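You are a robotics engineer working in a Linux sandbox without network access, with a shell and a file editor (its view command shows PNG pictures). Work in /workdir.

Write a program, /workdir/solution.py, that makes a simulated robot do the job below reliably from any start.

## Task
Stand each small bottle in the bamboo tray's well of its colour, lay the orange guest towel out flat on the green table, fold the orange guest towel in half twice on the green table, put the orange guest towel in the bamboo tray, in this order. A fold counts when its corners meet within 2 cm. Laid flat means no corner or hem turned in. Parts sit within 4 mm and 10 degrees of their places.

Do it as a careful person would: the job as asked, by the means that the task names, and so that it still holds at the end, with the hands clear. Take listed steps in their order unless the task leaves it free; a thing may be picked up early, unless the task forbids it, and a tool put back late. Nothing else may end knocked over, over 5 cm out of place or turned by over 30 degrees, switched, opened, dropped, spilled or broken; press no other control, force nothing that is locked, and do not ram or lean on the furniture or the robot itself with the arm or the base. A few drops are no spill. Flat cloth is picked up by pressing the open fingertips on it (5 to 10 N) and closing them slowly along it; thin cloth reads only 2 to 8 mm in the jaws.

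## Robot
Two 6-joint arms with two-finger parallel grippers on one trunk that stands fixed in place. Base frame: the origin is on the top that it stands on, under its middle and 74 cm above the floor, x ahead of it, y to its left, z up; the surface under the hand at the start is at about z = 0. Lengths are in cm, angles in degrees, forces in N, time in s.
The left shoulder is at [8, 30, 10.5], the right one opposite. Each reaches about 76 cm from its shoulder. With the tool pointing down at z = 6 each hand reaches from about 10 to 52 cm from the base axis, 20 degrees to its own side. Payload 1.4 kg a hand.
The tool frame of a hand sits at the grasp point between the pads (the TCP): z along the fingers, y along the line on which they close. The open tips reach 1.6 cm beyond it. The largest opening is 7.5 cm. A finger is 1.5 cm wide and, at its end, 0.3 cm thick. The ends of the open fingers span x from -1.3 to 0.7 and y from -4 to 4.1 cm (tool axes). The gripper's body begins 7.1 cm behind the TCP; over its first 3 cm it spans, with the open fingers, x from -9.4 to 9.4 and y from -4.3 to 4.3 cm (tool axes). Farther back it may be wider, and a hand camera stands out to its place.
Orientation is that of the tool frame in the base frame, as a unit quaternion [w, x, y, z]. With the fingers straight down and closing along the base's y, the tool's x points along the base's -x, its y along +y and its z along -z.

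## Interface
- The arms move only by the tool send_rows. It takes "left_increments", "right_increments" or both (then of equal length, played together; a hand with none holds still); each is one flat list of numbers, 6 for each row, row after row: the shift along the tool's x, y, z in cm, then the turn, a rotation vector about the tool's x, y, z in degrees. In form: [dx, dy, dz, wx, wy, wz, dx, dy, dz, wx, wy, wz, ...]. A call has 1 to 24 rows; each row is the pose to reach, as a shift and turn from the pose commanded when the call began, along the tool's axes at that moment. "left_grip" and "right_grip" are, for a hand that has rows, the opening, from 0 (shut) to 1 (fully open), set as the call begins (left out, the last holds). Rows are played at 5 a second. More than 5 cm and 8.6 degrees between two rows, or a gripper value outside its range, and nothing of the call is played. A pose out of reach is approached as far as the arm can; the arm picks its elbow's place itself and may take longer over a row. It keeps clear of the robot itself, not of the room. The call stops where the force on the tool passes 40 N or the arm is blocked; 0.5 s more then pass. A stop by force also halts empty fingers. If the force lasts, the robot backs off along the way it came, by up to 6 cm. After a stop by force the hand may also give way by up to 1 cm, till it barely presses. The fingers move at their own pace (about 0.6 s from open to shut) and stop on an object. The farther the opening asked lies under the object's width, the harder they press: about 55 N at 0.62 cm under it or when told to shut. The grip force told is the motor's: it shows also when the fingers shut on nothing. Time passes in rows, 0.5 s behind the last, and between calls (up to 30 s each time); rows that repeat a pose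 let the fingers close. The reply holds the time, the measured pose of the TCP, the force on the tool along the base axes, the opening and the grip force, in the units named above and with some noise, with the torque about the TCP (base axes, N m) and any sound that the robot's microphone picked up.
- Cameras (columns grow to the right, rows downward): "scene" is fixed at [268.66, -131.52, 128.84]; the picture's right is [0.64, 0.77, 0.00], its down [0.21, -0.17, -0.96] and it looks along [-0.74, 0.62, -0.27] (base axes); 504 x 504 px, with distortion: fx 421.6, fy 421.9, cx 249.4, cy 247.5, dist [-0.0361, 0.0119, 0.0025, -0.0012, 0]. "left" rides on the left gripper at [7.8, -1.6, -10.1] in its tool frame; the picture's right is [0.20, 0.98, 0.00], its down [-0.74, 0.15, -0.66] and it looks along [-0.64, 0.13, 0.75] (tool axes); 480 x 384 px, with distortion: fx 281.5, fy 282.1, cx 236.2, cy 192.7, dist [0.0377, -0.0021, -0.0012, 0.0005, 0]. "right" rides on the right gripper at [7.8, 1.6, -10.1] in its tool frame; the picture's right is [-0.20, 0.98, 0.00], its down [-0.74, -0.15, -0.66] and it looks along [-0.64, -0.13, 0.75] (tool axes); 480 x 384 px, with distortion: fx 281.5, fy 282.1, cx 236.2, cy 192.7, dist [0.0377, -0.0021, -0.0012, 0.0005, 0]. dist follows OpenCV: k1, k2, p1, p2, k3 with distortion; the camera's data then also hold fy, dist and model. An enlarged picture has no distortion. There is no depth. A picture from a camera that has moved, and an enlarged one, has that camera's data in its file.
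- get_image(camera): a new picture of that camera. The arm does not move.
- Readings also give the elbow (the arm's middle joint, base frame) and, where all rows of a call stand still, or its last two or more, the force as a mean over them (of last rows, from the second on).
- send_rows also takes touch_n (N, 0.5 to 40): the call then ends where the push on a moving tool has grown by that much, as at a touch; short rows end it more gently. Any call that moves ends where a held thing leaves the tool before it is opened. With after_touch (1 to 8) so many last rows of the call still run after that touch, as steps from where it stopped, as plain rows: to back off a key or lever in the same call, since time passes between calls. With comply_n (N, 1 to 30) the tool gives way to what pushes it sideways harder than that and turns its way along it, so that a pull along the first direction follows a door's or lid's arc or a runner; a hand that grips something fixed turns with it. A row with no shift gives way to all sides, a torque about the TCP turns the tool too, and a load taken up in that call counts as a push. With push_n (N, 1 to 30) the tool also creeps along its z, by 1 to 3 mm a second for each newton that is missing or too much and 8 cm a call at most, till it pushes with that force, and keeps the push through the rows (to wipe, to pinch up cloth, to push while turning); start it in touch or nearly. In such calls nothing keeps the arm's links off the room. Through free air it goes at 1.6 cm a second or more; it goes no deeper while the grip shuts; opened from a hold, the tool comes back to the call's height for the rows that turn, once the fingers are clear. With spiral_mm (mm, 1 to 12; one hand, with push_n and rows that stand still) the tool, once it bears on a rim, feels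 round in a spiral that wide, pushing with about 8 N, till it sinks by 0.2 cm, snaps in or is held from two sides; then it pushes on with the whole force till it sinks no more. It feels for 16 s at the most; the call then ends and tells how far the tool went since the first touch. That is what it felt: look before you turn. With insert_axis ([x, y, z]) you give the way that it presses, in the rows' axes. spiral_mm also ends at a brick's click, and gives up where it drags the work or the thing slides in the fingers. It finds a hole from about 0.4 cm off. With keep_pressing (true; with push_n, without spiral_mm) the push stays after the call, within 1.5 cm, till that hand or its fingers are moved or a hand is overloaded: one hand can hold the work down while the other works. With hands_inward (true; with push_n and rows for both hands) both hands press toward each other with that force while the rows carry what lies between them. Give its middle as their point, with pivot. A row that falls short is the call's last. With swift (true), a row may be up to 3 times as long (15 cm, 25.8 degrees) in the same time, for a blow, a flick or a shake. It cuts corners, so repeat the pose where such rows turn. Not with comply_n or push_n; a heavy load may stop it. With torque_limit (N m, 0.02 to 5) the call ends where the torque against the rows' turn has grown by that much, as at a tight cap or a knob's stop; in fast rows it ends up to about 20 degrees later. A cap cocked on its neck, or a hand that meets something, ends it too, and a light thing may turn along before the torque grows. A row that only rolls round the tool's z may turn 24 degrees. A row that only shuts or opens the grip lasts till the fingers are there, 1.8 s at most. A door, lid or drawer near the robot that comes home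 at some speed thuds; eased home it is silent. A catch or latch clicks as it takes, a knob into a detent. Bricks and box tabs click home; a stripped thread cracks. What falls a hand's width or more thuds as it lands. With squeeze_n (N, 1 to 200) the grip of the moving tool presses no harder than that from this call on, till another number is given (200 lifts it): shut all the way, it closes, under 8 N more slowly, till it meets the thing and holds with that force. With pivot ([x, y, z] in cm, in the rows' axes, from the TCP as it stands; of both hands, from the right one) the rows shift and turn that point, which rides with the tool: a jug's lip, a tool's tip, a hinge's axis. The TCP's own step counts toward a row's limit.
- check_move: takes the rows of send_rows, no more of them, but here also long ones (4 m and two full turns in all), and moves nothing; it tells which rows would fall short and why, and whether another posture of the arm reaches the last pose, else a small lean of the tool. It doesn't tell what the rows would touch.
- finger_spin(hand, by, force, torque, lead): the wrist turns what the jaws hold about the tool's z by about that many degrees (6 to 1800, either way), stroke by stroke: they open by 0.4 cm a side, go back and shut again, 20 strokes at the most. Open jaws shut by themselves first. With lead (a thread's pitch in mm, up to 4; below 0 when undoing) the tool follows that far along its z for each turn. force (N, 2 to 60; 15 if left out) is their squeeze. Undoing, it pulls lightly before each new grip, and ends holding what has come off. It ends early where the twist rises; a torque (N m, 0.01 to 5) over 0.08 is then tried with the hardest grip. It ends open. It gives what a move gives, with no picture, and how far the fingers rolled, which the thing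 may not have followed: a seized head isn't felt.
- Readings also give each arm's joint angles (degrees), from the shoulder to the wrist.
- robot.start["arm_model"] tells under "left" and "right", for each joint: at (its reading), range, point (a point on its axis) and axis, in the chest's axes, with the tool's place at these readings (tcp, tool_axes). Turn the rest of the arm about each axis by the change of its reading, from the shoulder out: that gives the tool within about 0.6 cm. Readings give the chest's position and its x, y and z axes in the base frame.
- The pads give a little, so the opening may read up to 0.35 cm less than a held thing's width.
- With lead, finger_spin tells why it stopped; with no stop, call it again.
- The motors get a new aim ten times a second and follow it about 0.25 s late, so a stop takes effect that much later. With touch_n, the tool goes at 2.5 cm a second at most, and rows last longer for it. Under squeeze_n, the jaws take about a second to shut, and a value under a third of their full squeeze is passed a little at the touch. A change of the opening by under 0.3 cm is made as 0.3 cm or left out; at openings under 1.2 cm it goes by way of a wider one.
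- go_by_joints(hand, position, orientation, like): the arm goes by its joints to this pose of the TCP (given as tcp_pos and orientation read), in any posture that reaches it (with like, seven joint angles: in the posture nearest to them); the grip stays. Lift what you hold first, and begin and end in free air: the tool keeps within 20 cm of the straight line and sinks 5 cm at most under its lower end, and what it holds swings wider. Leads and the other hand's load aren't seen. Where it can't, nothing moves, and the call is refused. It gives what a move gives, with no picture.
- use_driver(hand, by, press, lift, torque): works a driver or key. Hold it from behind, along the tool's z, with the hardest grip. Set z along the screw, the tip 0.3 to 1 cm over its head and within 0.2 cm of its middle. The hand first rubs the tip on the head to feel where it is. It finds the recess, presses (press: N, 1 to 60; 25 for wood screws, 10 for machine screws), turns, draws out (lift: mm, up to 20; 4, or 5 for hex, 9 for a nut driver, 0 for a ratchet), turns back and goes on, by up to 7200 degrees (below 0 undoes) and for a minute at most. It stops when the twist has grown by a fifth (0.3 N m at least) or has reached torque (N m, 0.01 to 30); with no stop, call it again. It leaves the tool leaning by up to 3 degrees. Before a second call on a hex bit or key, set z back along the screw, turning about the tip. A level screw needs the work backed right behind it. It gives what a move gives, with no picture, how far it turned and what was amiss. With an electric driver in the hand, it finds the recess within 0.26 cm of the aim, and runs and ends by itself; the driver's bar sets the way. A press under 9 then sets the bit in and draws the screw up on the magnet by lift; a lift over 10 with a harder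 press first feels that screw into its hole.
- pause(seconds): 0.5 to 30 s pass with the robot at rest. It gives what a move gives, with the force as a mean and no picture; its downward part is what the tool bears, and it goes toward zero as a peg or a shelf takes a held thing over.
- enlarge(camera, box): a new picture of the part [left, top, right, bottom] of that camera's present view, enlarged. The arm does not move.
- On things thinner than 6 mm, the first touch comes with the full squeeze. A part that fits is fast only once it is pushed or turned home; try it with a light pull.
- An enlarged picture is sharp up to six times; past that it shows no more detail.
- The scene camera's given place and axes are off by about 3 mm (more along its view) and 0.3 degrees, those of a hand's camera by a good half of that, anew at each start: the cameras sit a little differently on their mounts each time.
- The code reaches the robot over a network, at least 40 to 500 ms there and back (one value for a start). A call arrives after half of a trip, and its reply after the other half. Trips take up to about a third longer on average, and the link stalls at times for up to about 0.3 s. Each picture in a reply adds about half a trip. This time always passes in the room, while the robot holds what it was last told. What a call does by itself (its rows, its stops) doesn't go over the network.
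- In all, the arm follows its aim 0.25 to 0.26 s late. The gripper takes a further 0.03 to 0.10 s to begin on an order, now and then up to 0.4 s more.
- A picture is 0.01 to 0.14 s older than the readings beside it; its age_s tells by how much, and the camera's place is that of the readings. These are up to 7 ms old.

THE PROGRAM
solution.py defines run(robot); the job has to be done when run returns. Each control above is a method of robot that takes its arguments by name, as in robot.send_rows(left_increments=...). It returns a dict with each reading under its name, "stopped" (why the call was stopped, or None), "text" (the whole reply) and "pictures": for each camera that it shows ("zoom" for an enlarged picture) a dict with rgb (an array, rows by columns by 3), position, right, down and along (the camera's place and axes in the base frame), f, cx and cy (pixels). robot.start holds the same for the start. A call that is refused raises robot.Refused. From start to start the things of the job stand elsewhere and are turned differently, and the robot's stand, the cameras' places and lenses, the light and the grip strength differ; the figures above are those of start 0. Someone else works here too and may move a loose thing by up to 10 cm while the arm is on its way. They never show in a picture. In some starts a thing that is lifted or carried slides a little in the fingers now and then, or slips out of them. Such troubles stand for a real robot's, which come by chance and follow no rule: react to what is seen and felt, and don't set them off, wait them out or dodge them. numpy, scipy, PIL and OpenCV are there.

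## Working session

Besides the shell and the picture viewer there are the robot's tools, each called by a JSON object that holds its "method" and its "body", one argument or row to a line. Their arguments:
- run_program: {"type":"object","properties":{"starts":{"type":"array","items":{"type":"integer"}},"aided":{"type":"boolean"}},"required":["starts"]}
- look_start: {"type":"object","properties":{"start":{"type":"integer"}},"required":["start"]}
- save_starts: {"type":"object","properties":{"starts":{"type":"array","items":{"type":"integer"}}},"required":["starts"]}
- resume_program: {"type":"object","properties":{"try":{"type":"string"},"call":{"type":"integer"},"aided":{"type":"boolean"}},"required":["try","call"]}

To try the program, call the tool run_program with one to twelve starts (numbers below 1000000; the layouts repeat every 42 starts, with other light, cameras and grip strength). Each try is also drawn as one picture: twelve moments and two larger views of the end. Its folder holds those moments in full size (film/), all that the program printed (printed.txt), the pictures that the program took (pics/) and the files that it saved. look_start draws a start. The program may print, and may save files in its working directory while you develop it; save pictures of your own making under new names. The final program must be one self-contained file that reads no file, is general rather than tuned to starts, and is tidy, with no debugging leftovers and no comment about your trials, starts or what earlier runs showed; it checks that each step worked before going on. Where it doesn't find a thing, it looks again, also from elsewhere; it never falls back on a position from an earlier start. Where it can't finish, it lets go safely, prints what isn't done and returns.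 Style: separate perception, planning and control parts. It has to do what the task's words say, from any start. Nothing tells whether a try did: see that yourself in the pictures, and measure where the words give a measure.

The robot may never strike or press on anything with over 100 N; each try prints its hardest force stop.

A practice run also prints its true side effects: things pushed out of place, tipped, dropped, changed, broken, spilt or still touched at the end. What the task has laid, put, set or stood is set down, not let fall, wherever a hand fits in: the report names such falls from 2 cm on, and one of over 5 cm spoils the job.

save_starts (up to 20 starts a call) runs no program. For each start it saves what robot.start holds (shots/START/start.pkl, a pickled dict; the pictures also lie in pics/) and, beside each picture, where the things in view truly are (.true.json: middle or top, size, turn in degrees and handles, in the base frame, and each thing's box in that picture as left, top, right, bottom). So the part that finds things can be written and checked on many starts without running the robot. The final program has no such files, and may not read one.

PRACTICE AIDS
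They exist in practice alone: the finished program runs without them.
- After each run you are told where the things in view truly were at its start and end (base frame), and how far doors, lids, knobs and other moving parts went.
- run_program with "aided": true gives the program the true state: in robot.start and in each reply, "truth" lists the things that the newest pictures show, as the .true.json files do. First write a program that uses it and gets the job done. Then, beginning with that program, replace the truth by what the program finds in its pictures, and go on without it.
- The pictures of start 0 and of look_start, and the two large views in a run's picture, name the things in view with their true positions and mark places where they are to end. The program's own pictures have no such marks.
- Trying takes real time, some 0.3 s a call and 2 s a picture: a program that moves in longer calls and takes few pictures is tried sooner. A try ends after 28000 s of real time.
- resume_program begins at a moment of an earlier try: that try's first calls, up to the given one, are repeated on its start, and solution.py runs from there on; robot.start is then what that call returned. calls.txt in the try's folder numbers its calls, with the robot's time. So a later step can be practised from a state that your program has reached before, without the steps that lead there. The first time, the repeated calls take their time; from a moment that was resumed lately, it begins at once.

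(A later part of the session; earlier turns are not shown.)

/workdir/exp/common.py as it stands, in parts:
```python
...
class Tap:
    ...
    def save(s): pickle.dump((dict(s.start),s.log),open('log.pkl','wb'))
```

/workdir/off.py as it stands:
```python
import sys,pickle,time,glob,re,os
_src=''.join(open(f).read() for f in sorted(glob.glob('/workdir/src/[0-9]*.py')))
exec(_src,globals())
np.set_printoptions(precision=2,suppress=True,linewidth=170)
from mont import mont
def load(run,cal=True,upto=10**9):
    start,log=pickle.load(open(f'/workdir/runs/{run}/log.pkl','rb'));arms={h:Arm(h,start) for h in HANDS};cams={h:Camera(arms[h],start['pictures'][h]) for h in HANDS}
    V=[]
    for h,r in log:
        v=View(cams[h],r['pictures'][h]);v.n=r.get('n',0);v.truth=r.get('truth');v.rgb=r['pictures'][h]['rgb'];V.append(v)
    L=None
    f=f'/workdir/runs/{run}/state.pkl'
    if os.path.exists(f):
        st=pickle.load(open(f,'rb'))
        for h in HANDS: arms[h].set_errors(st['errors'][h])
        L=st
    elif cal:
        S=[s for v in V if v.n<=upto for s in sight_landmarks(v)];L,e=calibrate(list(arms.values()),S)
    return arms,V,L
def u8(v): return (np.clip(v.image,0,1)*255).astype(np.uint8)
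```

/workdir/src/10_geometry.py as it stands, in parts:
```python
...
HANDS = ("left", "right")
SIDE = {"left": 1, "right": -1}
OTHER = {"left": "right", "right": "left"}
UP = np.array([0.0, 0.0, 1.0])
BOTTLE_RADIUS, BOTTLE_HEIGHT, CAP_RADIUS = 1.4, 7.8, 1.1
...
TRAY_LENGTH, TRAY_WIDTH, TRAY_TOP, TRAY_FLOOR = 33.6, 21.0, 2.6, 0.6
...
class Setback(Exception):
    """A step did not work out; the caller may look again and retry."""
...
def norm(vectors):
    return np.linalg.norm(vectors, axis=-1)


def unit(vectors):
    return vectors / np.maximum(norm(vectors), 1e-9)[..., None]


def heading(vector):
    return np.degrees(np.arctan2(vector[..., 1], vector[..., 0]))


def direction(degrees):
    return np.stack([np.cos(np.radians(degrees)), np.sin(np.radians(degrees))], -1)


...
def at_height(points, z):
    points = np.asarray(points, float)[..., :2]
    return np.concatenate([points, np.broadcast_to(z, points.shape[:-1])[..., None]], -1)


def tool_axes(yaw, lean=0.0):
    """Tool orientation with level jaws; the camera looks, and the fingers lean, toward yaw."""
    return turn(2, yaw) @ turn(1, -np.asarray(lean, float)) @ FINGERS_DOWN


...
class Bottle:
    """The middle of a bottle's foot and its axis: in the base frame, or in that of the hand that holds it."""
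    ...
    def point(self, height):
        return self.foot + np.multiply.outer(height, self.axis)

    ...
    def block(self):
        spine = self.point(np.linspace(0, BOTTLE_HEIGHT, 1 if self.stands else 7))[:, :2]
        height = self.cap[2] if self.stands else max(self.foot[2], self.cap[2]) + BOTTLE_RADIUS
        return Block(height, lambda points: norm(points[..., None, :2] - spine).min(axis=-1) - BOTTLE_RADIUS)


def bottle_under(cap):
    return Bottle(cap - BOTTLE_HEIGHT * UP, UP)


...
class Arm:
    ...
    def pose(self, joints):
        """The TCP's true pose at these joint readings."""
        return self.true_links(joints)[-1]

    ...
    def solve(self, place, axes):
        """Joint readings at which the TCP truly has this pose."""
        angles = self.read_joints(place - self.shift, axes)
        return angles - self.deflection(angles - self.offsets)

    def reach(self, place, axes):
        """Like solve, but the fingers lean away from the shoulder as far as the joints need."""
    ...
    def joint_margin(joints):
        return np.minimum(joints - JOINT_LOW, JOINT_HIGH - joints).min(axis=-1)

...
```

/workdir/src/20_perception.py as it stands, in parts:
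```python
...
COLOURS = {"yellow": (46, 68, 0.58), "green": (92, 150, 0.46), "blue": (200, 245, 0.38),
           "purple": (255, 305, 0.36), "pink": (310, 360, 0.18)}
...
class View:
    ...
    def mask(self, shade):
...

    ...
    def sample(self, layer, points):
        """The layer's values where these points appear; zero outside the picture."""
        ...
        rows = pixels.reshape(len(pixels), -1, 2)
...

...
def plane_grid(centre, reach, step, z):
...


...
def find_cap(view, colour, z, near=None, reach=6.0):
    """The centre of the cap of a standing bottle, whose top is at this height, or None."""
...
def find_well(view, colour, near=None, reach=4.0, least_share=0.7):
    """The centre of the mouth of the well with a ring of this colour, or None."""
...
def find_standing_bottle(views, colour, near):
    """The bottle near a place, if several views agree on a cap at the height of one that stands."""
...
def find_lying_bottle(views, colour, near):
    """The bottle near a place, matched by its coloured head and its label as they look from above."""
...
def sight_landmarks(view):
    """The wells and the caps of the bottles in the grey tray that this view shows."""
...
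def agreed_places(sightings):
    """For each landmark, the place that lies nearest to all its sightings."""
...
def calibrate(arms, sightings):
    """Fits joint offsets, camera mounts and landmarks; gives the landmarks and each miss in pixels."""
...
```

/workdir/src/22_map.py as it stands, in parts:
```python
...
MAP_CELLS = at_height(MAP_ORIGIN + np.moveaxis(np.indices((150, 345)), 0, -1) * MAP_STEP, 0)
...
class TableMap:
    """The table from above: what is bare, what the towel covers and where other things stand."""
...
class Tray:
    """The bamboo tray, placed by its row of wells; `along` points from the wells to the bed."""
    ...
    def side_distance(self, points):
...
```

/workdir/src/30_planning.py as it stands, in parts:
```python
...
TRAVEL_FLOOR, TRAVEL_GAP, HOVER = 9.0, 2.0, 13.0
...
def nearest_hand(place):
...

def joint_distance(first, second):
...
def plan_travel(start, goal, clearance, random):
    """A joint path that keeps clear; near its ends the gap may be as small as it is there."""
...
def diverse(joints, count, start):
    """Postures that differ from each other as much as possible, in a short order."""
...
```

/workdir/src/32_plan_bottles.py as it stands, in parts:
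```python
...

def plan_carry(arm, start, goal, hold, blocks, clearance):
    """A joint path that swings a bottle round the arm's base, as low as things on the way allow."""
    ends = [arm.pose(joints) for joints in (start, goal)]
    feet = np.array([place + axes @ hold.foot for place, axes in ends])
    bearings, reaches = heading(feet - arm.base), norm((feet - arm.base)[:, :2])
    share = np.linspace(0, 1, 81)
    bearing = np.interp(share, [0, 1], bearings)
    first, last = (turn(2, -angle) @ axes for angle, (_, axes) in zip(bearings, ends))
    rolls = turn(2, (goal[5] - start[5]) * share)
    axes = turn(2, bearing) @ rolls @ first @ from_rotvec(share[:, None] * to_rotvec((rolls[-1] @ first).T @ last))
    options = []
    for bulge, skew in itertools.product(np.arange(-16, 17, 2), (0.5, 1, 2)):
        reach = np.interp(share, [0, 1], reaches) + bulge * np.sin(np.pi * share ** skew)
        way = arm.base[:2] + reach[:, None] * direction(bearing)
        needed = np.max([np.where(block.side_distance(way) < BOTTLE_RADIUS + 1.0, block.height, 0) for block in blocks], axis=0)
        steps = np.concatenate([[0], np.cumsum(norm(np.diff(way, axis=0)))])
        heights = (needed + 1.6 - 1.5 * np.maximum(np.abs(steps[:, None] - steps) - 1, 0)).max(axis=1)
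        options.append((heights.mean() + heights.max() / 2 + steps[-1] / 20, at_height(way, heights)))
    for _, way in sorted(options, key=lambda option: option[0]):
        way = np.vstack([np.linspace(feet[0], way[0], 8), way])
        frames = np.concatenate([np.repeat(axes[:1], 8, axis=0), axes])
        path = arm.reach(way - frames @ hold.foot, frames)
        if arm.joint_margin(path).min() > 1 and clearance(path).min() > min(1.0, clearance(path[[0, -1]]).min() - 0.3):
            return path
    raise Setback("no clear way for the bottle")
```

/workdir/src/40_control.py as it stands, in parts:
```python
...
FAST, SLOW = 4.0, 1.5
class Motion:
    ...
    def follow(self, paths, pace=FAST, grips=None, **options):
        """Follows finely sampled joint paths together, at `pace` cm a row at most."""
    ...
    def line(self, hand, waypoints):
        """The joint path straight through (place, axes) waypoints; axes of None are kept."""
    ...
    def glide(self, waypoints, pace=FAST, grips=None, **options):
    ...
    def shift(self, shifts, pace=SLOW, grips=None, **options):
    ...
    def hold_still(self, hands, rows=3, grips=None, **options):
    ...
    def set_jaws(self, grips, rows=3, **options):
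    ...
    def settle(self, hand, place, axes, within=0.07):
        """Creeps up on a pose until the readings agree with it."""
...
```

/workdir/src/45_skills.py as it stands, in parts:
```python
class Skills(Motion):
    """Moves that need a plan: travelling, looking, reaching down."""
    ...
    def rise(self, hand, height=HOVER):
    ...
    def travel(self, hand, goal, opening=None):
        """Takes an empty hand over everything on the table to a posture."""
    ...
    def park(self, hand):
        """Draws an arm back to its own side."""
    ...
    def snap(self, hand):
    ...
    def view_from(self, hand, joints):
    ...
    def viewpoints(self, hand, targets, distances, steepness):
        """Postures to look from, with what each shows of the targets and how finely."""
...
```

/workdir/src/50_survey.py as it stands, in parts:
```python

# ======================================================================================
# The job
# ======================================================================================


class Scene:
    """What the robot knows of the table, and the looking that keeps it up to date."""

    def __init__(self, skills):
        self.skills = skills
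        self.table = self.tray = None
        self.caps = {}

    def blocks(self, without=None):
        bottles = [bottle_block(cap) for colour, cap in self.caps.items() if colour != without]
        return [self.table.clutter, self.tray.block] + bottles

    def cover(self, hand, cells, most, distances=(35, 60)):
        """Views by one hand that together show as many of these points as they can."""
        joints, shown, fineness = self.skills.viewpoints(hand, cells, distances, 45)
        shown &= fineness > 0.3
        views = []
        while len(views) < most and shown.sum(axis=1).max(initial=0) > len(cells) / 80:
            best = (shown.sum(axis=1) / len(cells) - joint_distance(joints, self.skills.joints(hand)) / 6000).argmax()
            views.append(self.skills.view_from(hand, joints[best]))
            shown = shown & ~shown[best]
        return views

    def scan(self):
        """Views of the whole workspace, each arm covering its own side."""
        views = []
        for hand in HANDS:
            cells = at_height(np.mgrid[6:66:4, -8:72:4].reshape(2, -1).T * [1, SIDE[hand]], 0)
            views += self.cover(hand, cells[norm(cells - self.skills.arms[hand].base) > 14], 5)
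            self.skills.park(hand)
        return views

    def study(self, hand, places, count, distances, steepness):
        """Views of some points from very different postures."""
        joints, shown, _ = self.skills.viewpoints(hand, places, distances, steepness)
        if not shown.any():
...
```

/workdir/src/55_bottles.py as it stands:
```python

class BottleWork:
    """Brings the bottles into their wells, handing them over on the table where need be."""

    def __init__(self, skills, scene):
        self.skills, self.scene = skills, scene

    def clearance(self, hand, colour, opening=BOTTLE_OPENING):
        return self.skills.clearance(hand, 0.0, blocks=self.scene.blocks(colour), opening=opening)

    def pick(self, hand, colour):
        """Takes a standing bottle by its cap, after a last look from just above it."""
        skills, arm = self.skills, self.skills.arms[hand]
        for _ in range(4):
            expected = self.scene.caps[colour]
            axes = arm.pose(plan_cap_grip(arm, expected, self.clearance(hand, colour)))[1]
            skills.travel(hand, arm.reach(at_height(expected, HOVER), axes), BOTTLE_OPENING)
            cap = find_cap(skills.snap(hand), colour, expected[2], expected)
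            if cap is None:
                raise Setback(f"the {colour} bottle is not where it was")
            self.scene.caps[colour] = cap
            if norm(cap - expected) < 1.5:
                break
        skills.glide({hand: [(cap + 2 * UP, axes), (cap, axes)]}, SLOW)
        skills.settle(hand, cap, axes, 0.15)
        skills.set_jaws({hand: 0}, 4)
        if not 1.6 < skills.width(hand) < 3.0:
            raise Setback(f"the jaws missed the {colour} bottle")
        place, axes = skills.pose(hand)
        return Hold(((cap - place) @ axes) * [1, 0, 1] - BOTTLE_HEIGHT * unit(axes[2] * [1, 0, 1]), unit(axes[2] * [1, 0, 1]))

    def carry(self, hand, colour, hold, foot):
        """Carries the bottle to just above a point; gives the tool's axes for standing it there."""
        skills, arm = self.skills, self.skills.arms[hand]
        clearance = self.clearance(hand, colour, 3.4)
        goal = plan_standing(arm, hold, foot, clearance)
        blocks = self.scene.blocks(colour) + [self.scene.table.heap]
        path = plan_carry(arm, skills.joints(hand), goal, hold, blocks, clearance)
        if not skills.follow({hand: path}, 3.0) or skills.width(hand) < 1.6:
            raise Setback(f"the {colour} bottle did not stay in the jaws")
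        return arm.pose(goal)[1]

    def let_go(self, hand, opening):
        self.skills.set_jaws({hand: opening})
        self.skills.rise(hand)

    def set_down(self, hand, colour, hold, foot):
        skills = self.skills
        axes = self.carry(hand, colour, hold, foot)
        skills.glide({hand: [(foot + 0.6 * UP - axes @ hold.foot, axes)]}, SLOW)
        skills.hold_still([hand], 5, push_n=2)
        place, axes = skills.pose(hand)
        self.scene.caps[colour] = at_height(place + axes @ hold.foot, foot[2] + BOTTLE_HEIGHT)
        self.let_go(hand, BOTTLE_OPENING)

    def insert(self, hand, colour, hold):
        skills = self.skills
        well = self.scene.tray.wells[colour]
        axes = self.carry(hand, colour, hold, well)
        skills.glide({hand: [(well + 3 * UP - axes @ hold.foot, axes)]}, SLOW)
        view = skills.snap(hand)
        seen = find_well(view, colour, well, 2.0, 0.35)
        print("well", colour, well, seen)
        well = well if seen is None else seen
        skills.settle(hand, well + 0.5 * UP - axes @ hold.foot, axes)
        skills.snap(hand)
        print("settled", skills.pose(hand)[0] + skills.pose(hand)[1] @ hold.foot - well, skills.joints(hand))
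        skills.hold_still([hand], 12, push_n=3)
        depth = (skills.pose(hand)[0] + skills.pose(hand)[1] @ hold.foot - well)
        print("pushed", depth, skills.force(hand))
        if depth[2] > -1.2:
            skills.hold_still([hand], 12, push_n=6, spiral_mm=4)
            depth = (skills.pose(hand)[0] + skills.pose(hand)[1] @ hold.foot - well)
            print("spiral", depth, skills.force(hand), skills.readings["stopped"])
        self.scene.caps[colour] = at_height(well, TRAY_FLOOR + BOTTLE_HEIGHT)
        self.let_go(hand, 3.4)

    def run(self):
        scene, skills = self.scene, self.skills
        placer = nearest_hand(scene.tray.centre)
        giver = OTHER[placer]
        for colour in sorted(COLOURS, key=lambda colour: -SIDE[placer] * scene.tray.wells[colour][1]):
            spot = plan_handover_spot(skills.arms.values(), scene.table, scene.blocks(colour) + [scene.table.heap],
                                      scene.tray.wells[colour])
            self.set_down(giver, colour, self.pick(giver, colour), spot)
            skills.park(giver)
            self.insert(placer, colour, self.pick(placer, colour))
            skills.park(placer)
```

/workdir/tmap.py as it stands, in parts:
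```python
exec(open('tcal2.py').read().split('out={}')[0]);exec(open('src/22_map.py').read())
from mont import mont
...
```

```bash
cd /workdir; python3 - <<'EOF'
p='src/32_plan_bottles.py';s=open(p).read()
head='''

BOTTLE_OPENING, GRIP_HEIGHT = 4.8, 5.7


def bottle_spheres(held):
    return [[*held.point(height), BOTTLE_RADIUS] for height in (1.4, 3.4, 5.4)]


def bottle_in_hand(bottle, place, axes):
    """The bottle in the tool frame, once the jaws have centred it between them."""
    axis = unit(bottle.axis @ axes * [1, 0, 1])
    return Bottle((bottle.point(GRIP_HEIGHT) - place) @ axes * [1, 0, 1] - GRIP_HEIGHT * axis, axis)


def upright_poses(held, foot, yaws):
    """The tool poses, one for each yaw, in which the held bottle stands on this point."""
    axes = tool_axes(yaws, -np.degrees(np.arctan2(held.axis[0], -held.axis[2])))
    return foot - axes @ held.foot, axes


def best_posture(arm, places, axes, clearance, costs, wanted_gap=1.5):
    """Of several tool poses, the joints of the one that is cheapest, in reach and clear of things."""
    joints = arm.solve(places, axes)
    hover = arm.reach(at_height(places, HOVER), axes)
    margins = np.minimum(arm.joint_margin(joints), arm.joint_margin(arm.solve(places + UP, axes)))
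    gaps = np.minimum(clearance(joints), clearance(hover))
    costs = costs + np.abs(joints[:, 5]) / 20 + 30 * np.maximum(wanted_gap - gaps, 0) + np.maximum(10 - margins, 0) / 2
    costs[(margins < 2) | (gaps < 0.1) | (arm.joint_margin(hover) < 1.5)] = np.inf
    if costs.min() == np.inf:
        raise Setback(f"the {arm.hand} hand can't get there")
    return joints[costs.argmin()]


def plan_bottle_grip(arm, bottle, clearance):
    """The posture to grip a bottle in; at one that lies, the fingers lean toward its foot."""
    place = bottle.point(GRIP_HEIGHT)
    if bottle.stands:
        yaws, leans = np.mgrid[-180:180:10, 0:45:5].reshape(2, -1)
        costs = leans / 2
    else:
        leans = np.array([45, 40, 35, 30, -30, -25])
        yaws, costs = heading(bottle.axis) + 180 * (leans > 0), 45.0 - np.abs(leans)
    return best_posture(arm, np.tile(place, (len(yaws), 1)), tool_axes(yaws, leans), clearance, costs,
                        1.5 if bottle.stands else 0.3)


def plan_standing(arm, held, foot, clearance):
    yaws = np.arange(-180, 180, 5)
    return best_posture(arm, *upright_poses(held, foot, yaws), clearance, np.zeros(len(yaws)))


def plan_bare_spot(arms, table, blocks, near):
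    """A bare place that these arms reach with upright fingers."""
    spots = MAP_CELLS[::2, ::2].reshape(-1, 3)
    room = np.min([table.room(spots)] + [block.side_distance(spots) for block in blocks], axis=0)
    reaches = np.array([norm((spots - arm.base)[:, :2]) for arm in arms])
    costs = (4 * np.maximum(7 - room, 0) + np.maximum(reaches - 36, 0).sum(axis=0) + 3 * np.maximum(17 - reaches, 0).sum(axis=0)
             + 3 * np.maximum(19 - norm(spots), 0) + norm(spots - near) / 20)
    return spots[costs.argmin()]


'''
s=head+s[s.index('def plan_carry'):].replace('hold','held')
open(p,'w').write(s)

open('src/50_survey.py','w').write('''
# ======================================================================================
# The job
# ======================================================================================


def persist(step, attempts, recover=None):
    """Runs a step until it works out, with a recovery before each new attempt."""
    for attempt in range(attempts):
        try:
            if attempt and recover:
                recover()
            return step()
        except Setback as setback:
            if attempt == attempts - 1:
                raise
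            print(f"Trying again: {setback}.")


class Scene:
    """What the robot knows of the table, and the looking that keeps it up to date."""

    def __init__(self, skills):
        self.skills = skills
        self.table = self.tray = None
        self.bottles = {}

    def blocks(self, without=None):
        bottles = [bottle.block() for colour, bottle in self.bottles.items() if colour != without]
        return [self.table.clutter, self.tray.block] + bottles

    def is_seated(self, colour):
        bottle = self.bottles[colour]
        return bottle.stands and norm(bottle.foot - at_height(self.tray.wells[colour], TRAY_FLOOR)) < 0.9

    def cover(self, hand, cells, most, distances=(35, 60)):
        """Views by one hand that together show as many of these points as they can."""
        joints, shown, fineness = self.skills.viewpoints(hand, cells, distances, 45)
        shown &= fineness > 0.3
        views = []
        while len(views) < most and shown.sum(axis=1).max(initial=0) > len(cells) / 80:
            best = (shown.sum(axis=1) / len(cells) - joint_distance(joints, self.skills.joints(hand)) / 6000).argmax()
            views.append(self.skills.view_from(hand, joints[best]))
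            shown = shown & ~shown[best]
        return views

    def scan(self):
        """Views of the whole workspace, each arm covering its own side."""
        views = []
        for hand in HANDS:
            cells = at_height(np.mgrid[6:66:4, -8:72:4].reshape(2, -1).T * [1, SIDE[hand]], 0)
            views += self.cover(hand, cells[norm(cells - self.skills.arms[hand].base) > 14], 5)
            self.skills.park(hand)
        return views

    def study(self, hand, places, count, distances, steepness):
        """Views of some points from very different postures."""
        joints, shown, _ = self.skills.viewpoints(hand, places, distances, steepness)
        if not shown.any():
            return []
        share = shown.mean(axis=1)
        postures = diverse(joints[share >= 0.8 * share.max()], count, self.skills.joints(hand))
        return [self.skills.view_from(hand, posture) for posture in postures]

    def survey(self):
        """Finds the wells and the bottles, calibrates both arms on them and maps the table."""
        arms = list(self.skills.arms.values())
        scan = self.scan()
        sightings = [sighting for view in scan for sighting in sight_landmarks(view)]
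        places = agreed_places(sightings)
        groups = [np.array([place for name, place in places.items() if name[0] == kind]) for kind in ("well", "cap")]
        if not all(len(group) for group in groups):
            raise Setback("the wells or the bottles are not to be seen")
        for hand in HANDS:
            near, far = sorted(groups, key=lambda group: -SIDE[hand] * group[:, 1].mean())
            views = self.study(hand, near, 9, (18, 40), 45) + self.study(hand, far, 2, (28, 50), 35)
            sightings += [sighting for view in views for sighting in sight_landmarks(view)]
            self.skills.park(hand)
        places, misses = calibrate(arms, sightings)
        if np.mean(misses < 3) < 0.8 or len(places) < 2 * len(COLOURS):
            raise Setback("the views of the wells and the bottles do not agree")
        self.bottles = {colour: bottle_under(places["cap", colour]) for colour in COLOURS}
        self.tray = Tray({colour: places["well", colour] for colour in COLOURS}, scan)
        self.table = TableMap(scan)

    def sight_wells(self, views, reach):
        """Pairs of where a well was and where its ring, or the bottle in it, shows now."""
        pairs = []
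        for view, (colour, well) in itertools.product(views, self.tray.wells.items()):
            seen = find_well(view, colour, well, reach, 0.45)
            if seen is None and self.is_seated(colour):
                seen = find_cap(view, colour, TRAY_FLOOR + BOTTLE_HEIGHT, well, reach + 1)
            if seen is not None:
                pairs.append((well[:2], seen[:2]))
        return np.array(pairs).reshape(-1, 2, 2)

    def find_tray(self):
        """Looks for the row of wells again; bottles that stand in it have moved with it."""
        seated = [colour for colour in COLOURS if self.is_seated(colour)]
        for spread in (5, 12):
            wells = np.array(list(self.tray.wells.values()))
            hand = nearest_hand(wells.mean(axis=0))
            around = (wells[[0, -1], None] + at_height(spread * direction(np.arange(0, 360, 90)), 0)).reshape(-1, 3)
            views = self.study(hand, np.vstack([wells, around]), 3, (22, 45), 50)
            self.skills.park(hand)
            move = fit_plane_move(self.sight_wells(views, 13))
            if move is not None:
                self.tray = Tray({colour: at_height(move(well), TRAY_TOP) for colour, well in self.tray.wells.items()}, views)
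                self.bottles.update({colour: Bottle(at_height(self.tray.wells[colour], TRAY_FLOOR), UP) for colour in seated})
                return
        raise Setback("the wells are not to be seen")

    def find_bottle(self, colour, scan):
        """Looks for a bottle where it last was, then wherever its colour shows."""
        last = self.bottles[colour].point(GRIP_HEIGHT)
        patches = [place for view in scan for place in view.patches(colour, 3.0, 25)]
        places = [last] + sorted(patches, key=lambda place: norm(place - last))
        for _ in range(4):
            if not places:
                break
            place, hand = places[0], nearest_hand(places[0])
            targets = np.vstack([plane_grid(place, 4, 4, z).reshape(-1, 3) for z in (0, BOTTLE_HEIGHT)])
            views = self.study(hand, targets, 4, (20, 36), 58)
            self.skills.park(hand)
            bottle = views and (find_standing_bottle(views, colour, place) or find_lying_bottle(views, colour, place))
            if bottle:
                self.bottles[colour] = bottle
                return
            places = [other for other in places if norm((other - place)[:2]) > 6]
        raise Setback(f"the {colour} bottle is not to be seen")

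    def review(self):
        """Maps the table anew and looks for the tray and for each bottle that is not where it was."""
        scan = self.scan()
        self.table = TableMap(scan)
        self.find_tray()
        for colour, bottle in self.bottles.items():
            caps = [find_cap(view, colour, bottle.cap[2], bottle.cap, 2.0) for view in scan if bottle.stands]
            if not self.is_seated(colour) and not any(cap is not None and norm(cap - bottle.cap) < 0.5 for cap in caps):
                self.find_bottle(colour, scan)
''')

open('src/55_bottles.py','w').write('''

class BottleWork:
    """Brings the bottles into their wells, handing them over on the table where need be."""

    def __init__(self, skills, scene):
        self.skills, self.scene = skills, scene
        self.hand = self.colour = self.held = self.origin = None

    def clearance(self, opening=BOTTLE_OPENING, **more):
        return self.skills.clearance(self.hand, 0.0, blocks=self.scene.blocks(self.colour), opening=opening, **more)

    def foot(self):
        place, axes = self.skills.pose(self.hand)
        return place + axes @ self.held.foot

    def grips_bottle(self):
        return 1.6 < self.skills.width(self.hand) < 3.3

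    def pick(self, hand, colour):
        """Takes a bottle by its body, after a last look from just above it."""
        self.hand, self.colour = hand, colour
        skills, arm, bottle = self.skills, self.skills.arms[hand], self.scene.bottles[colour]
        axes = arm.pose(plan_bottle_grip(arm, bottle, self.clearance()))[1]
        skills.travel(hand, arm.reach(at_height(bottle.point(GRIP_HEIGHT), HOVER), axes), BOTTLE_OPENING)
        if bottle.stands:
            cap = find_cap(skills.snap(hand), colour, bottle.cap[2], bottle.cap, 3.0)
            if cap is None or norm(cap - bottle.cap) > 1.5:
                raise Setback(f"the {colour} bottle is not where it was")
            bottle = self.scene.bottles[colour] = bottle_under(cap)
        grip = bottle.point(GRIP_HEIGHT)
        if not skills.glide({hand: [(grip + 4.5 * UP, axes), (grip, axes)]}, SLOW):
            raise Setback(f"something is in the way of the {colour} bottle")
        skills.settle(hand, grip, axes, 0.15)
        skills.set_jaws({hand: 0}, 4)
        if not self.grips_bottle():
            raise Setback(f"the jaws missed the {colour} bottle")
        self.held = bottle_in_hand(bottle, *skills.pose(hand))
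        self.origin = bottle.foot if bottle.stands else None

    def move(self, path, pace):
        if not self.skills.follow({self.hand: path}, pace) or not self.grips_bottle():
            self.scene.bottles[self.colour] = Bottle(self.foot(), UP)
            raise Setback(f"the {self.colour} bottle did not get there")

    def move_foot(self, foot, axes):
        self.move(self.skills.line(self.hand, [(foot - axes @ self.held.foot, axes)]), SLOW)

    def carry(self, foot):
        """Carries the bottle to just above a point; gives the tool's axes for standing it there."""
        skills, arm = self.skills, self.skills.arms[self.hand]
        goal = plan_standing(arm, self.held, foot, self.clearance(3.6))
        place, axes = skills.pose(self.hand)
        if (axes @ self.held.axis)[2] > 0.9:
            blocks = self.scene.blocks(self.colour) + [self.scene.table.heap]
            self.move(plan_carry(arm, skills.joints(self.hand), goal, self.held, blocks, self.clearance(3.6)), 3.0)
        else:
            self.move_foot(self.foot() + 4 * UP, axes)
            place, axes = arm.pose(goal)
            clearance = self.clearance(3.6, load=bottle_spheres(self.held))
            self.move(plan_travel(skills.joints(self.hand), arm.reach(place + 2.5 * UP, axes), clearance, skills.random), 3.0)
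        return arm.pose(goal)[1]

    def let_go(self, level, opening):
        self.scene.bottles[self.colour] = Bottle(at_height(self.foot(), level), UP)
        self.skills.set_jaws({self.hand: opening})
        self.held = None
        self.skills.rise(self.hand)

    def set_down(self, foot, must_be_bare=False):
        axes = self.carry(foot)
        if must_be_bare and not looks_bare(self.skills.snap(self.hand), foot):
            raise Setback("something lies where the bottle was to stand")
        self.move_foot(foot + 0.8 * UP, axes)
        self.skills.hold_still([self.hand], 8, push_n=4)
        self.let_go(foot[2], BOTTLE_OPENING)

    def insert(self):
        """Stands the held bottle in its well, and checks by depth and by sight that it is in."""
        skills, scene, hand, colour = self.skills, self.scene, self.hand, self.colour
        well = scene.tray.wells[colour]
        axes = self.carry(well)
        self.move_foot(well + 2.2 * UP, axes)
        pairs = scene.sight_wells([skills.snap(hand)], 1.0)
        if not len(pairs):
            raise Setback("the wells are not where they were")
        was, seen = pairs[norm(pairs[:, 0] - well[:2]).argmin()]
        well = well + at_height(seen - was, 0)
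        for width in (4, 8):
            skills.settle(hand, well + 0.6 * UP - axes @ self.held.foot, axes)
            skills.hold_still([hand], 12, push_n=6, spiral_mm=width)
            if self.foot()[2] < TRAY_TOP - 0.6:
                break
        else:
            raise Setback(f"the {colour} bottle does not go into its well")
        skills.hold_still([hand], 4, push_n=4)
        self.let_go(TRAY_FLOOR, 3.8)
        cap = find_cap(skills.snap(hand), colour, TRAY_FLOOR + BOTTLE_HEIGHT, well, 2.5)
        scene.bottles[colour] = Bottle(well, UP) if cap is None else bottle_under(cap)
        if not scene.is_seated(colour):
            raise Setback(f"the {colour} bottle does not stand in its well")

    def bare_spot(self, hands, near):
        blocks = self.scene.blocks(self.colour) + [self.scene.table.heap]
        return plan_bare_spot([self.skills.arms[hand] for hand in hands], self.scene.table, blocks, near)

    def pick_with_either(self, colour):
        """Takes the bottle with the hand nearer to it, or else with the other one."""
        hand = nearest_hand(self.scene.bottles[colour].foot)
        self.hand, self.colour = hand, colour
        try:
            plan_bottle_grip(self.skills.arms[hand], self.scene.bottles[colour], self.clearance())
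        except Setback:
            hand = OTHER[hand]
        self.pick(hand, colour)

    def bring(self, colour):
        skills, scene = self.skills, self.scene
        if scene.is_seated(colour):
            return
        well, bottle = scene.tray.wells[colour], scene.bottles[colour]
        placer = nearest_hand(scene.tray.centre)
        if not bottle.stands or norm((bottle.foot - skills.arms[placer].base)[:2]) > EASY_REACH:
            self.pick_with_either(colour)
            self.set_down(self.bare_spot(HANDS if bottle.stands else [self.hand], well if bottle.stands else bottle.foot), True)
            skills.park(self.hand)
            if not bottle.stands:
                return self.bring(colour)
        self.pick(placer, colour)
        self.insert()
        skills.park(placer)

    def free_hands(self):
        """Puts back a bottle that is still held and draws both arms back."""
        if self.held is not None and self.grips_bottle():
            self.skills.shift({self.hand: max(TRAY_TOP + 1 - self.foot()[2], 0.1) * UP})
            self.set_down(self.bare_spot([self.hand], self.foot()) if self.origin is None else self.origin)
        self.held = None
        for hand in sorted(HANDS, key=lambda hand: hand != self.hand):
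            self.skills.set_jaws({hand: max(self.skills.width(hand), BOTTLE_OPENING)})
            self.skills.park(hand)

    def recover(self):
        self.free_hands()
        self.scene.review()

    def run(self):
        side = SIDE[nearest_hand(self.scene.tray.centre)]
        for colour in sorted(COLOURS, key=lambda colour: -side * self.scene.tray.wells[colour][1]):
            persist(lambda: self.bring(colour), 7, self.recover)
''')
p='src/32_plan_bottles.py';s=open(p).read()
s=s.replace("BOTTLE_OPENING, GRIP_HEIGHT = 4.8, 5.7","BOTTLE_OPENING, GRIP_HEIGHT, EASY_REACH = 4.8, 5.7, 46.0");open(p,'w').write(s)
p='src/22_map.py';s=open(p).read()
s+='''

def looks_bare(view, spot):
    points = plane_grid(spot, 2.5, 0.5, 0)
    return view.sample(view.mask("towel") + view.mask("bamboo"), points).mean() < 0.08


def fit_plane_move(pairs):
    """The turn and shift on which most (before, after) pairs of points agree, as a function, or None."""
    def fitted(before, after):
        before, after = before @ [1, 1j], after @ [1, 1j]
        twist = np.exp(1j * np.angle(np.sum((after - after.mean()) * np.conj(before - before.mean()))))

        def move(points):
            moved = (points[..., :2] @ [1, 1j] - before.mean()) * twist + after.mean()
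            return np.stack([moved.real, moved.imag], -1)

        return move

    votes = [norm(fitted(*np.stack(two, 1))(pairs[:, 0]) - pairs[:, 1]) < 0.5
             for two in itertools.combinations(pairs, 2) if norm(two[0][0] - two[1][0]) > 6]
    agreed = pairs[max(votes, key=np.sum, default=np.zeros(len(pairs), bool))]
    return fitted(agreed[:, 0], agreed[:, 1]) if len(agreed) > 3 else None
'''
open(p,'w').write(s)
EOF
cat > exp/e5.py <<'EOF'
def save_state(k,sc,name='state.pkl'):
    pickle.dump(dict(errors={h:k.arms[h].errors for h in HANDS},wells=sc.tray.wells,along=sc.tray.along,bottles={c:(b.foot,b.axis) for c,b in sc.bottles.items()}),open(name,'wb'))
def run(robot):
    robot=Tap(robot);k=Skills(robot);sc=Scene(k)
    try:
        persist(sc.survey,3);print('surveyed',robot.n,k.readings['clock']);save_state(k,sc)
        BottleWork(k,sc).run();print('bottles done',robot.n,k.readings['clock']);save_state(k,sc)
    finally: robot.save()
EOF
python3 - <<'EOF'
import numpy as np
exec(open('/workdir/off.py').read())
# upright_poses check
for lean in (0,30,-20):
    R=tool_axes(20,lean);b=Bottle(np.array([1,2,0.]),UP);h=bottle_in_hand(b,b.point(5.7),R);p,a=upright_poses(h,np.array([5,5,0.]),np.array([0.,50]));print(a@h.axis,p+a@h.foot)
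b=Bottle(np.array([1,2,1.7]),np.array([1,0,0.]))
for yaw,lean in ((180,40),(0,-30)):
    R=tool_axes(yaw,lean);h=bottle_in_hand(b,b.point(5.7),R);p,a=upright_poses(h,np.array([5,5,0.]),np.array([0.]));print(a@h.axis,p,a[0][:,2])
EOF
./build.sh exp/common.py exp/e5.py
```

```text
[[0. 0. 1.]
 [0. 0. 1.]] [[5. 5. 0.]
 [5. 5. 0.]]
[[-0.  0.  1.]
 [ 0. -0.  1.]] [[5. 5. 0.]
 [5. 5. 0.]]
[[-0.  0.  1.]
 [-0. -0.  1.]] [[5. 5. 0.]
 [5. 5. 0.]]
[[0. 0. 1.]] [[5.  5.  5.7]] [-0.77  0.   -0.64]
[[-0.  0.  1.]] [[5.  5.  5.7]] [ 0.87  0.   -0.5 ]
```

{"method": "run_program", "body": {
  "starts": [1,39,3,8,17,26],
  "aided": true
}}

```text
start 1: the program ran to its end; ended at 969 s after 511 calls; force stops 0; side effects: none; picture: runs/020_start1/film.png
truly, at the start (base frame, cm): bamboo tray middle [37.5, 28.3, 1.3], turned 102.0 degrees; small hand cream bottle middle [42.3, -31.2, 4.3], turned 75.0 degrees; small bath foam bottle middle [49.6, -39.6, 4.3], turned 75.0 degrees; small shower gel bottle middle [48.3, -32.8, 4.3], turned 75.0 degrees; small sun lotion bottle middle [37.7, -36.3, 4.3], turned 75.0 degrees; small pillow mist bottle middle [43.7, -38.0, 4.3], turned 75.0 degrees; orange guest towel middle [40.5, -7.4, 2.0], its own corners [[37.7, -16.3, 0.3], [45.3, -4.3, 0.3], [49.2, 0.9, 2.8], [32.4, -15.0, 0.3]], 27% lying open; green table top [28.0, -5.0, 0.0], turned 90.0 degrees; bamboo tray top [40.2, 28.8, 0.6], turned 102.0 degrees; small grey tray middle [44.5, -35.0, 0.7], turned 75.0 degrees
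truly, at the end (base frame, cm): bamboo tray middle [37.5, 28.3, 1.3], turned 102.0 degrees; small hand cream bottle middle [25.7, 17.6, 4.5], turned 164.0 degrees; small bath foam bottle middle [24.9, 21.5, 4.5], turned 174.0 degrees; small shower gel bottle middle [24.0, 25.5, 4.5], turned 139.0 degrees; small sun lotion bottle middle [23.1, 29.5, 4.5], turned -72.0 degrees; small pillow mist bottle middle [22.3, 33.4, 4.5], turned -143.0 degrees; orange guest towel middle [40.5, -7.4, 2.0], its own corners [[37.7, -16.3, 0.3], [45.3, -4.3, 0.3], [49.2, 0.9, 2.8], [32.4, -15.0, 0.3]], 27% lying open; green table top [28.0, -5.0, 0.0], turned 90.0 degrees; bamboo tray top [40.2, 28.8, 0.6], turned 102.0 degrees; small grey tray middle [44.5, -35.0, 0.7], turned 75.0 degrees
surveyed 110 189.4
Trying again: something lies where the bottle was to stand.
Trying again: something lies where the bottle was to stand.
Trying again: something lies where the bottle was to stand.
Trying again: something lies where the bottle was to stand.
bottles done 511 969.2

start 39: the program ran to its end; ended at 649 s after 296 calls; force stops 0; side effects: none; picture: runs/020_start39/film.png
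truly, at the start (base frame, cm): bamboo tray middle [24.2, 58.1, 1.3], turned 78.0 degrees; small hand cream bottle middle [28.0, -8.3, 4.3], turned 107.0 degrees; small bath foam bottle middle [38.7, -11.5, 4.3], turned 107.0 degrees; small shower gel bottle middle [33.9, -6.5, 4.3], turned 107.0 degrees; small sun lotion bottle middle [26.8, -15.1, 4.3], turned 107.0 degrees; small pillow mist bottle middle [32.7, -13.3, 4.3], turned 107.0 degrees; orange guest towel middle [35.5, 17.6, 2.0], its own corners [[32.7, 8.7, 0.3], [40.3, 20.7, 0.3], [44.2, 25.9, 2.8], [27.4, 10.0, 0.3]], 27% lying open; green table top [23.0, 20.0, 0.0], turned 90.0 degrees; bamboo tray top [26.8, 57.5, 0.6], turned 78.0 degrees; small grey tray middle [31.8, -10.3, 0.7], turned 107.0 degrees
truly, at the end (base frame, cm): bamboo tray middle [24.2, 58.1, 1.3], turned 78.0 degrees; small hand cream bottle middle [9.0, 52.7, 4.5], turned -68.0 degrees; small bath foam bottle middle [9.8, 56.7, 4.5], turned -62.0 degrees; small shower gel bottle middle [10.6, 60.8, 4.5], turned -138.0 degrees; small sun lotion bottle middle [11.6, 64.9, 4.5], turned 161.0 degrees; small pillow mist bottle middle [12.4, 69.0, 4.5], turned -59.0 degrees; orange guest towel middle [35.5, 17.6, 2.0], its own corners [[32.7, 8.7, 0.3], [40.3, 20.7, 0.3], [44.2, 25.9, 2.8], [27.4, 10.0, 0.3]], 27% lying open; green table top [23.0, 20.0, 0.0], turned 90.0 degrees; bamboo tray top [26.8, 57.5, 0.6], turned 78.0 degrees; small grey tray middle [31.8, -10.3, 0.7], turned 107.0 degrees
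surveyed 109 196.1
Trying again: something lies where the bottle was to stand.
STOPPED 238 stopped in row 12 (left hand): it sank and bears again, or is held from two sides; the commanded pose is now the measured one
STOPPED 268 stopped in row 12 (left hand): it sank and bears again, or is held from two sides; the commanded pose is now the measured one
STOPPED 291 stopped in row 12 (left hand): it sank and bears again, or is held from two sides; the commanded pose is now the measured one
bottles done 296 648.7

start 3: the program ran to its end; ended at 1124 s after 584 calls; force stops 0; side effects: none; picture: runs/020_start3/film.png
truly, at the start (base frame, cm): bamboo tray middle [42.1, 35.1, 1.3], turned 85.0 degrees; small hand cream bottle middle [33.5, -27.5, 4.3], turned 100.0 degrees; small bath foam bottle middle [43.7, -32.1, 4.3], turned 100.0 degrees; small shower gel bottle middle [39.6, -26.5, 4.3], turned 100.0 degrees; small sun lotion bottle middle [31.5, -34.2, 4.3], turned 100.0 degrees; small pillow mist bottle middle [37.6, -33.1, 4.3], turned 100.0 degrees; orange guest towel middle [40.5, 2.6, 2.0], its own corners [[37.7, -6.3, 0.3], [45.3, 5.7, 0.3], [49.2, 10.9, 2.8], [32.4, -5.0, 0.3]], 27% lying open; bamboo tray top [44.8, 34.9, 0.6], turned 85.0 degrees; small grey tray middle [37.1, -30.1, 0.7], turned 100.0 degrees; rosehip tea tin middle [25.4, 36.0, -26.6], turned 90.0 degrees; sugar lumps carton middle [25.4, 43.9, -25.0], turned 90.0 degrees
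truly, at the end (base frame, cm): bamboo tray middle [42.1, 35.1, 1.3], turned 85.0 degrees; small hand cream bottle middle [27.5, 28.1, 4.5], turned 169.0 degrees; small bath foam bottle middle [27.9, 32.2, 4.5], turned 175.0 degrees; small shower gel bottle middle [28.3, 36.2, 4.5], turned -107.0 degrees; orange guest towel middle [40.5, 2.6, 2.0], its own corners [[37.7, -6.3, 0.3], [45.3, 5.7, 0.3], [49.2, 10.9, 2.8], [32.4, -5.0, 0.3]], 27% lying open; green table top [28.0, 5.0, 0.0], turned 90.0 degrees; bamboo tray top [44.8, 34.9, 0.6], turned 85.0 degrees; small grey tray middle [37.1, -30.1, 0.7], turned 100.0 degrees; sugar lumps carton middle [25.4, 43.9, -25.0], turned 90.0 degrees
surveyed 111 197.4
Trying again: something lies where the bottle was to stand.
Trying again: the yellow bottle is not where it was.
Trying again: the yellow bottle is not where it was.
Trying again: the yellow bottle is not where it was.
Trying again: the yellow bottle is not where it was.
STOPPED 415 stopped in row 20 (right hand): the held thing left the tool; the commanded pose is now the measured one
Trying again: the yellow bottle did not get there.
bottles done 584 1124.1

start 8: the program crashed; ended at 1174 s after 521 calls; force stops 0; side effects: small sun lotion is still touched; picture: runs/020_start8/film.png
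truly, at the start (base frame, cm): bamboo tray middle [33.5, 27.9, 1.3], turned 91.0 degrees; small hand cream bottle middle [39.2, -31.8, 4.3], turned 106.0 degrees; small bath foam bottle middle [49.9, -35.2, 4.3], turned 106.0 degrees; small shower gel bottle middle [45.2, -30.1, 4.3], turned 106.0 degrees; small sun lotion bottle middle [38.0, -38.6, 4.3], turned 106.0 degrees; small pillow mist bottle middle [43.9, -36.9, 4.3], turned 106.0 degrees; orange guest towel middle [40.5, -7.4, 2.0], its own corners [[37.7, -16.3, 0.3], [45.3, -4.3, 0.3], [49.2, 0.9, 2.8], [32.4, -15.0, 0.3]], 27% lying open; green table top [28.0, -5.0, 0.0], turned 90.0 degrees; bamboo tray top [36.2, 27.9, 0.6], turned 91.0 degrees; small grey tray middle [43.1, -33.9, 0.7], turned 106.0 degrees
truly, at the end (base frame, cm): bamboo tray middle [33.5, 27.9, 1.3], turned 91.0 degrees; small hand cream bottle middle [39.2, -31.7, 4.3], turned 106.0 degrees; small bath foam bottle middle [49.9, -35.2, 4.3], turned 106.0 degrees; small shower gel bottle middle [45.2, -30.0, 4.3], turned 106.0 degrees; small sun lotion bottle middle [20.2, 3.2, 5.0], turned -98.0 degrees; small pillow mist bottle middle [19.6, 35.7, 4.5], turned -64.0 degrees; orange guest towel middle [40.5, -7.4, 2.0], its own corners [[37.7, -16.3, 0.3], [45.3, -4.3, 0.3], [49.2, 0.9, 2.8], [32.4, -15.0, 0.3]], 27% lying open; green table top [28.0, -5.0, 0.0], turned 90.0 degrees; bamboo tray top [36.2, 27.9, 0.6], turned 91.0 degrees; small grey tray middle [43.1, -33.9, 0.7], turned 106.0 degrees
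surveyed 109 236.4
Trying again: something lies where the bottle was to stand.
Trying again: something lies where the bottle was to stand.
Trying again: something lies where the bottle was to stand.
Trying again: something lies where the bottle was to stand.
Trying again: something lies where the bottle was to stand.
Trying again: something lies where the bottle was to stand.
Traceback (most recent call last):
  File "solution.py", line 1369, in run
    BottleWork(k,sc).run();print('bottles done',robot.n,k.readings['clock']);save_state(k,sc)
    ~~~~~~~~~~~~~~~~~~~~^^
  File "solution.py", line 1309, in run
    persist(lambda: self.bring(colour), 7, self.recover)
    ~~~~~~~^^^^^^^^^^^^^^^^^^^^^^^^^^^^^^^^^^^^^^^^^^^^^
  File "solution.py", line 1032, in persist
    return step()
  File "solution.py", line 1309, in <lambda>
    persist(lambda: self.bring(colour), 7, self.recover)
                    ~~~~~~~~~~^^^^^^^^
  File "solution.py", line 1284, in bring
    self.set_down(self.bare_spot(HANDS if bottle.stands else [self.hand], well if bottle.stands else bottle.foot), True)
    ~~~~~~~~~~~~~^^^^^^^^^^^^^^^^^^^^^^^^^^^^^^^^^^^^^^^^^^^^^^^^^^^^^^^^^^^^^^^^^^^^^^^^^^^^^^^^^^^^^^^^^^^^^^^^^^^^^^^
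  File "solution.py", line 1232, in set_down
    raise Setback("something lies where the bottle was to stand")
<run_path>.Setback: something lies where the bottle was to stand

start 17: the program crashed; ended at 1034 s after 557 calls; force stops 0; side effects: small sun lotion is still touched; picture: runs/020_start17/film.png
truly, at the start (base frame, cm): bamboo tray middle [39.7, 30.5, 1.3], turned 91.0 degrees; small hand cream bottle middle [39.3, -33.1, 4.3], turned 93.0 degrees; small bath foam bottle middle [48.9, -38.8, 4.3], turned 93.0 degrees; small shower gel bottle middle [45.5, -32.8, 4.3], turned 93.0 degrees; small sun lotion bottle middle [36.5, -39.5, 4.3], turned 93.0 degrees; small pillow mist bottle middle [42.7, -39.1, 4.3], turned 93.0 degrees; orange guest towel middle [40.5, -2.4, 2.0], its own corners [[37.7, -11.3, 0.3], [45.3, 0.7, 0.3], [49.2, 5.9, 2.8], [32.4, -10.0, 0.3]], 27% lying open; green table top [28.0, 0.0, 0.0], turned 90.0 degrees; bamboo tray top [42.4, 30.6, 0.6], turned 91.0 degrees; small grey tray middle [42.6, -36.0, 0.7], turned 93.0 degrees
truly, at the end (base frame, cm): bamboo tray middle [39.7, 30.5, 1.3], turned 91.0 degrees; small hand cream bottle middle [43.3, -35.0, 1.8], turned 65.0 degrees; small bath foam bottle middle [48.9, -38.8, 4.3], turned 93.0 degrees; small shower gel bottle middle [45.5, -32.8, 4.3], turned 93.0 degrees; small sun lotion bottle middle [20.2, 3.1, 5.8], turned 6.0 degrees; small pillow mist bottle middle [25.7, 38.4, 4.5], turned -136.0 degrees; orange guest towel middle [40.5, -2.4, 2.0], its own corners [[37.7, -11.3, 0.3], [45.3, 0.7, 0.3], [49.2, 5.9, 2.8], [32.4, -10.0, 0.3]], 27% lying open; green table top [28.0, 0.0, 0.0], turned 90.0 degrees; bamboo tray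 top [42.4, 30.6, 0.6], turned 91.0 degrees
surveyed 109 188.9
Trying again: something lies where the bottle was to stand.
Trying again: something lies where the bottle was to stand.
Trying again: something lies where the bottle was to stand.
Trying again: something lies where the bottle was to stand.
Trying again: something lies where the bottle was to stand.
Trying again: something lies where the bottle was to stand.
Traceback (most recent call last):
  File "solution.py", line 1369, in run
    BottleWork(k,sc).run();print('bottles done',robot.n,k.readings['clock']);save_state(k,sc)
    ~~~~~~~~~~~~~~~~~~~~^^
  File "solution.py", line 1309, in run
    persist(lambda: self.bring(colour), 7, self.recover)
    ~~~~~~~^^^^^^^^^^^^^^^^^^^^^^^^^^^^^^^^^^^^^^^^^^^^^
  File "solution.py", line 1032, in persist
    return step()
  File "solution.py", line 1309, in <lambda>
    persist(lambda: self.bring(colour), 7, self.recover)
                    ~~~~~~~~~~^^^^^^^^
  File "solution.py", line 1284, in bring
    self.set_down(self.bare_spot(HANDS if bottle.stands else [self.hand], well if bottle.stands else bottle.foot), True)
    ~~~~~~~~~~~~~^^^^^^^^^^^^^^^^^^^^^^^^^^^^^^^^^^^^^^^^^^^^^^^^^^^^^^^^^^^^^^^^^^^^^^^^^^^^^^^^^^^^^^^^^^^^^^^^^^^^^^^
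  File "solution.py", line 1232, in set_down
    raise Setback("something lies where the bottle was to stand")
<run_path>.Setback: something lies where the bottle was to stand

start 26: the program crashed; ended at 920 s after 517 calls; force stops 0; side effects: small sun lotion is still touched; picture: runs/020_start26/film.png
truly, at the start (base frame, cm): bamboo tray middle [36.6, 25.8, 1.3], turned 94.0 degrees; small hand cream bottle middle [32.5, -37.8, 4.3], turned 89.0 degrees; small bath foam bottle middle [41.7, -44.1, 4.3], turned 89.0 degrees; small shower gel bottle middle [38.7, -37.8, 4.3], turned 89.0 degrees; small sun lotion bottle middle [29.3, -43.9, 4.3], turned 89.0 degrees; small pillow mist bottle middle [35.5, -44.0, 4.3], turned 89.0 degrees; orange guest towel middle [35.5, -12.4, 2.0], its own corners [[32.7, -21.3, 0.3], [40.3, -9.3, 0.3], [44.2, -4.1, 2.8], [27.4, -20.0, 0.3]], 27% lying open; green table top [23.0, -10.0, 0.0], turned 90.0 degrees; bamboo tray top [39.3, 26.0, 0.6], turned 94.0 degrees; small grey tray middle [35.5, -40.9, 0.7], turned 89.0 degrees
truly, at the end (base frame, cm): bamboo tray middle [36.6, 25.8, 1.3], turned 94.0 degrees; small hand cream bottle middle [32.5, -37.8, 4.3], turned 89.0 degrees; small bath foam bottle middle [41.7, -44.1, 4.3], turned 89.0 degrees; small shower gel bottle middle [38.7, -37.8, 4.3], turned 89.0 degrees; small sun lotion bottle middle [20.0, 3.1, 5.4], turned -100.0 degrees; small pillow mist bottle middle [22.3, 33.0, 4.5], turned -147.0 degrees; orange guest towel middle [35.5, -12.4, 2.0], its own corners [[32.7, -21.3, 0.3], [40.3, -9.3, 0.3], [44.2, -4.1, 2.8], [27.4, -20.0, 0.3]], 27% lying open; green table top [23.0, -10.0, 0.0], turned 90.0 degrees;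 bamboo tray top [39.3, 26.0, 0.6], turned 94.0 degrees
surveyed 110 194.2
Trying again: something lies where the bottle was to stand.
Trying again: something lies where the bottle was to stand.
Trying again: something lies where the bottle was to stand.
Trying again: something lies where the bottle was to stand.
Trying again: something lies where the bottle was to stand.
Trying again: something lies where the bottle was to stand.
Traceback (most recent call last):
  File "solution.py", line 1369, in run
    BottleWork(k,sc).run();print('bottles done',robot.n,k.readings['clock']);save_state(k,sc)
    ~~~~~~~~~~~~~~~~~~~~^^
  File "solution.py", line 1309, in run
    persist(lambda: self.bring(colour), 7, self.recover)
    ~~~~~~~^^^^^^^^^^^^^^^^^^^^^^^^^^^^^^^^^^^^^^^^^^^^^
  File "solution.py", line 1032, in persist
    return step()
  File "solution.py", line 1309, in <lambda>
    persist(lambda: self.bring(colour), 7, self.recover)
                    ~~~~~~~~~~^^^^^^^^
  File "solution.py", line 1284, in bring
    self.set_down(self.bare_spot(HANDS if bottle.stands else [self.hand], well if bottle.stands else bottle.foot), True)
    ~~~~~~~~~~~~~^^^^^^^^^^^^^^^^^^^^^^^^^^^^^^^^^^^^^^^^^^^^^^^^^^^^^^^^^^^^^^^^^^^^^^^^^^^^^^^^^^^^^^^^^^^^^^^^^^^^^^^
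  File "solution.py", line 1232, in set_down
    raise Setback("something lies where the bottle was to stand")
<run_path>.Setback: something lies where the bottle was to stand
```

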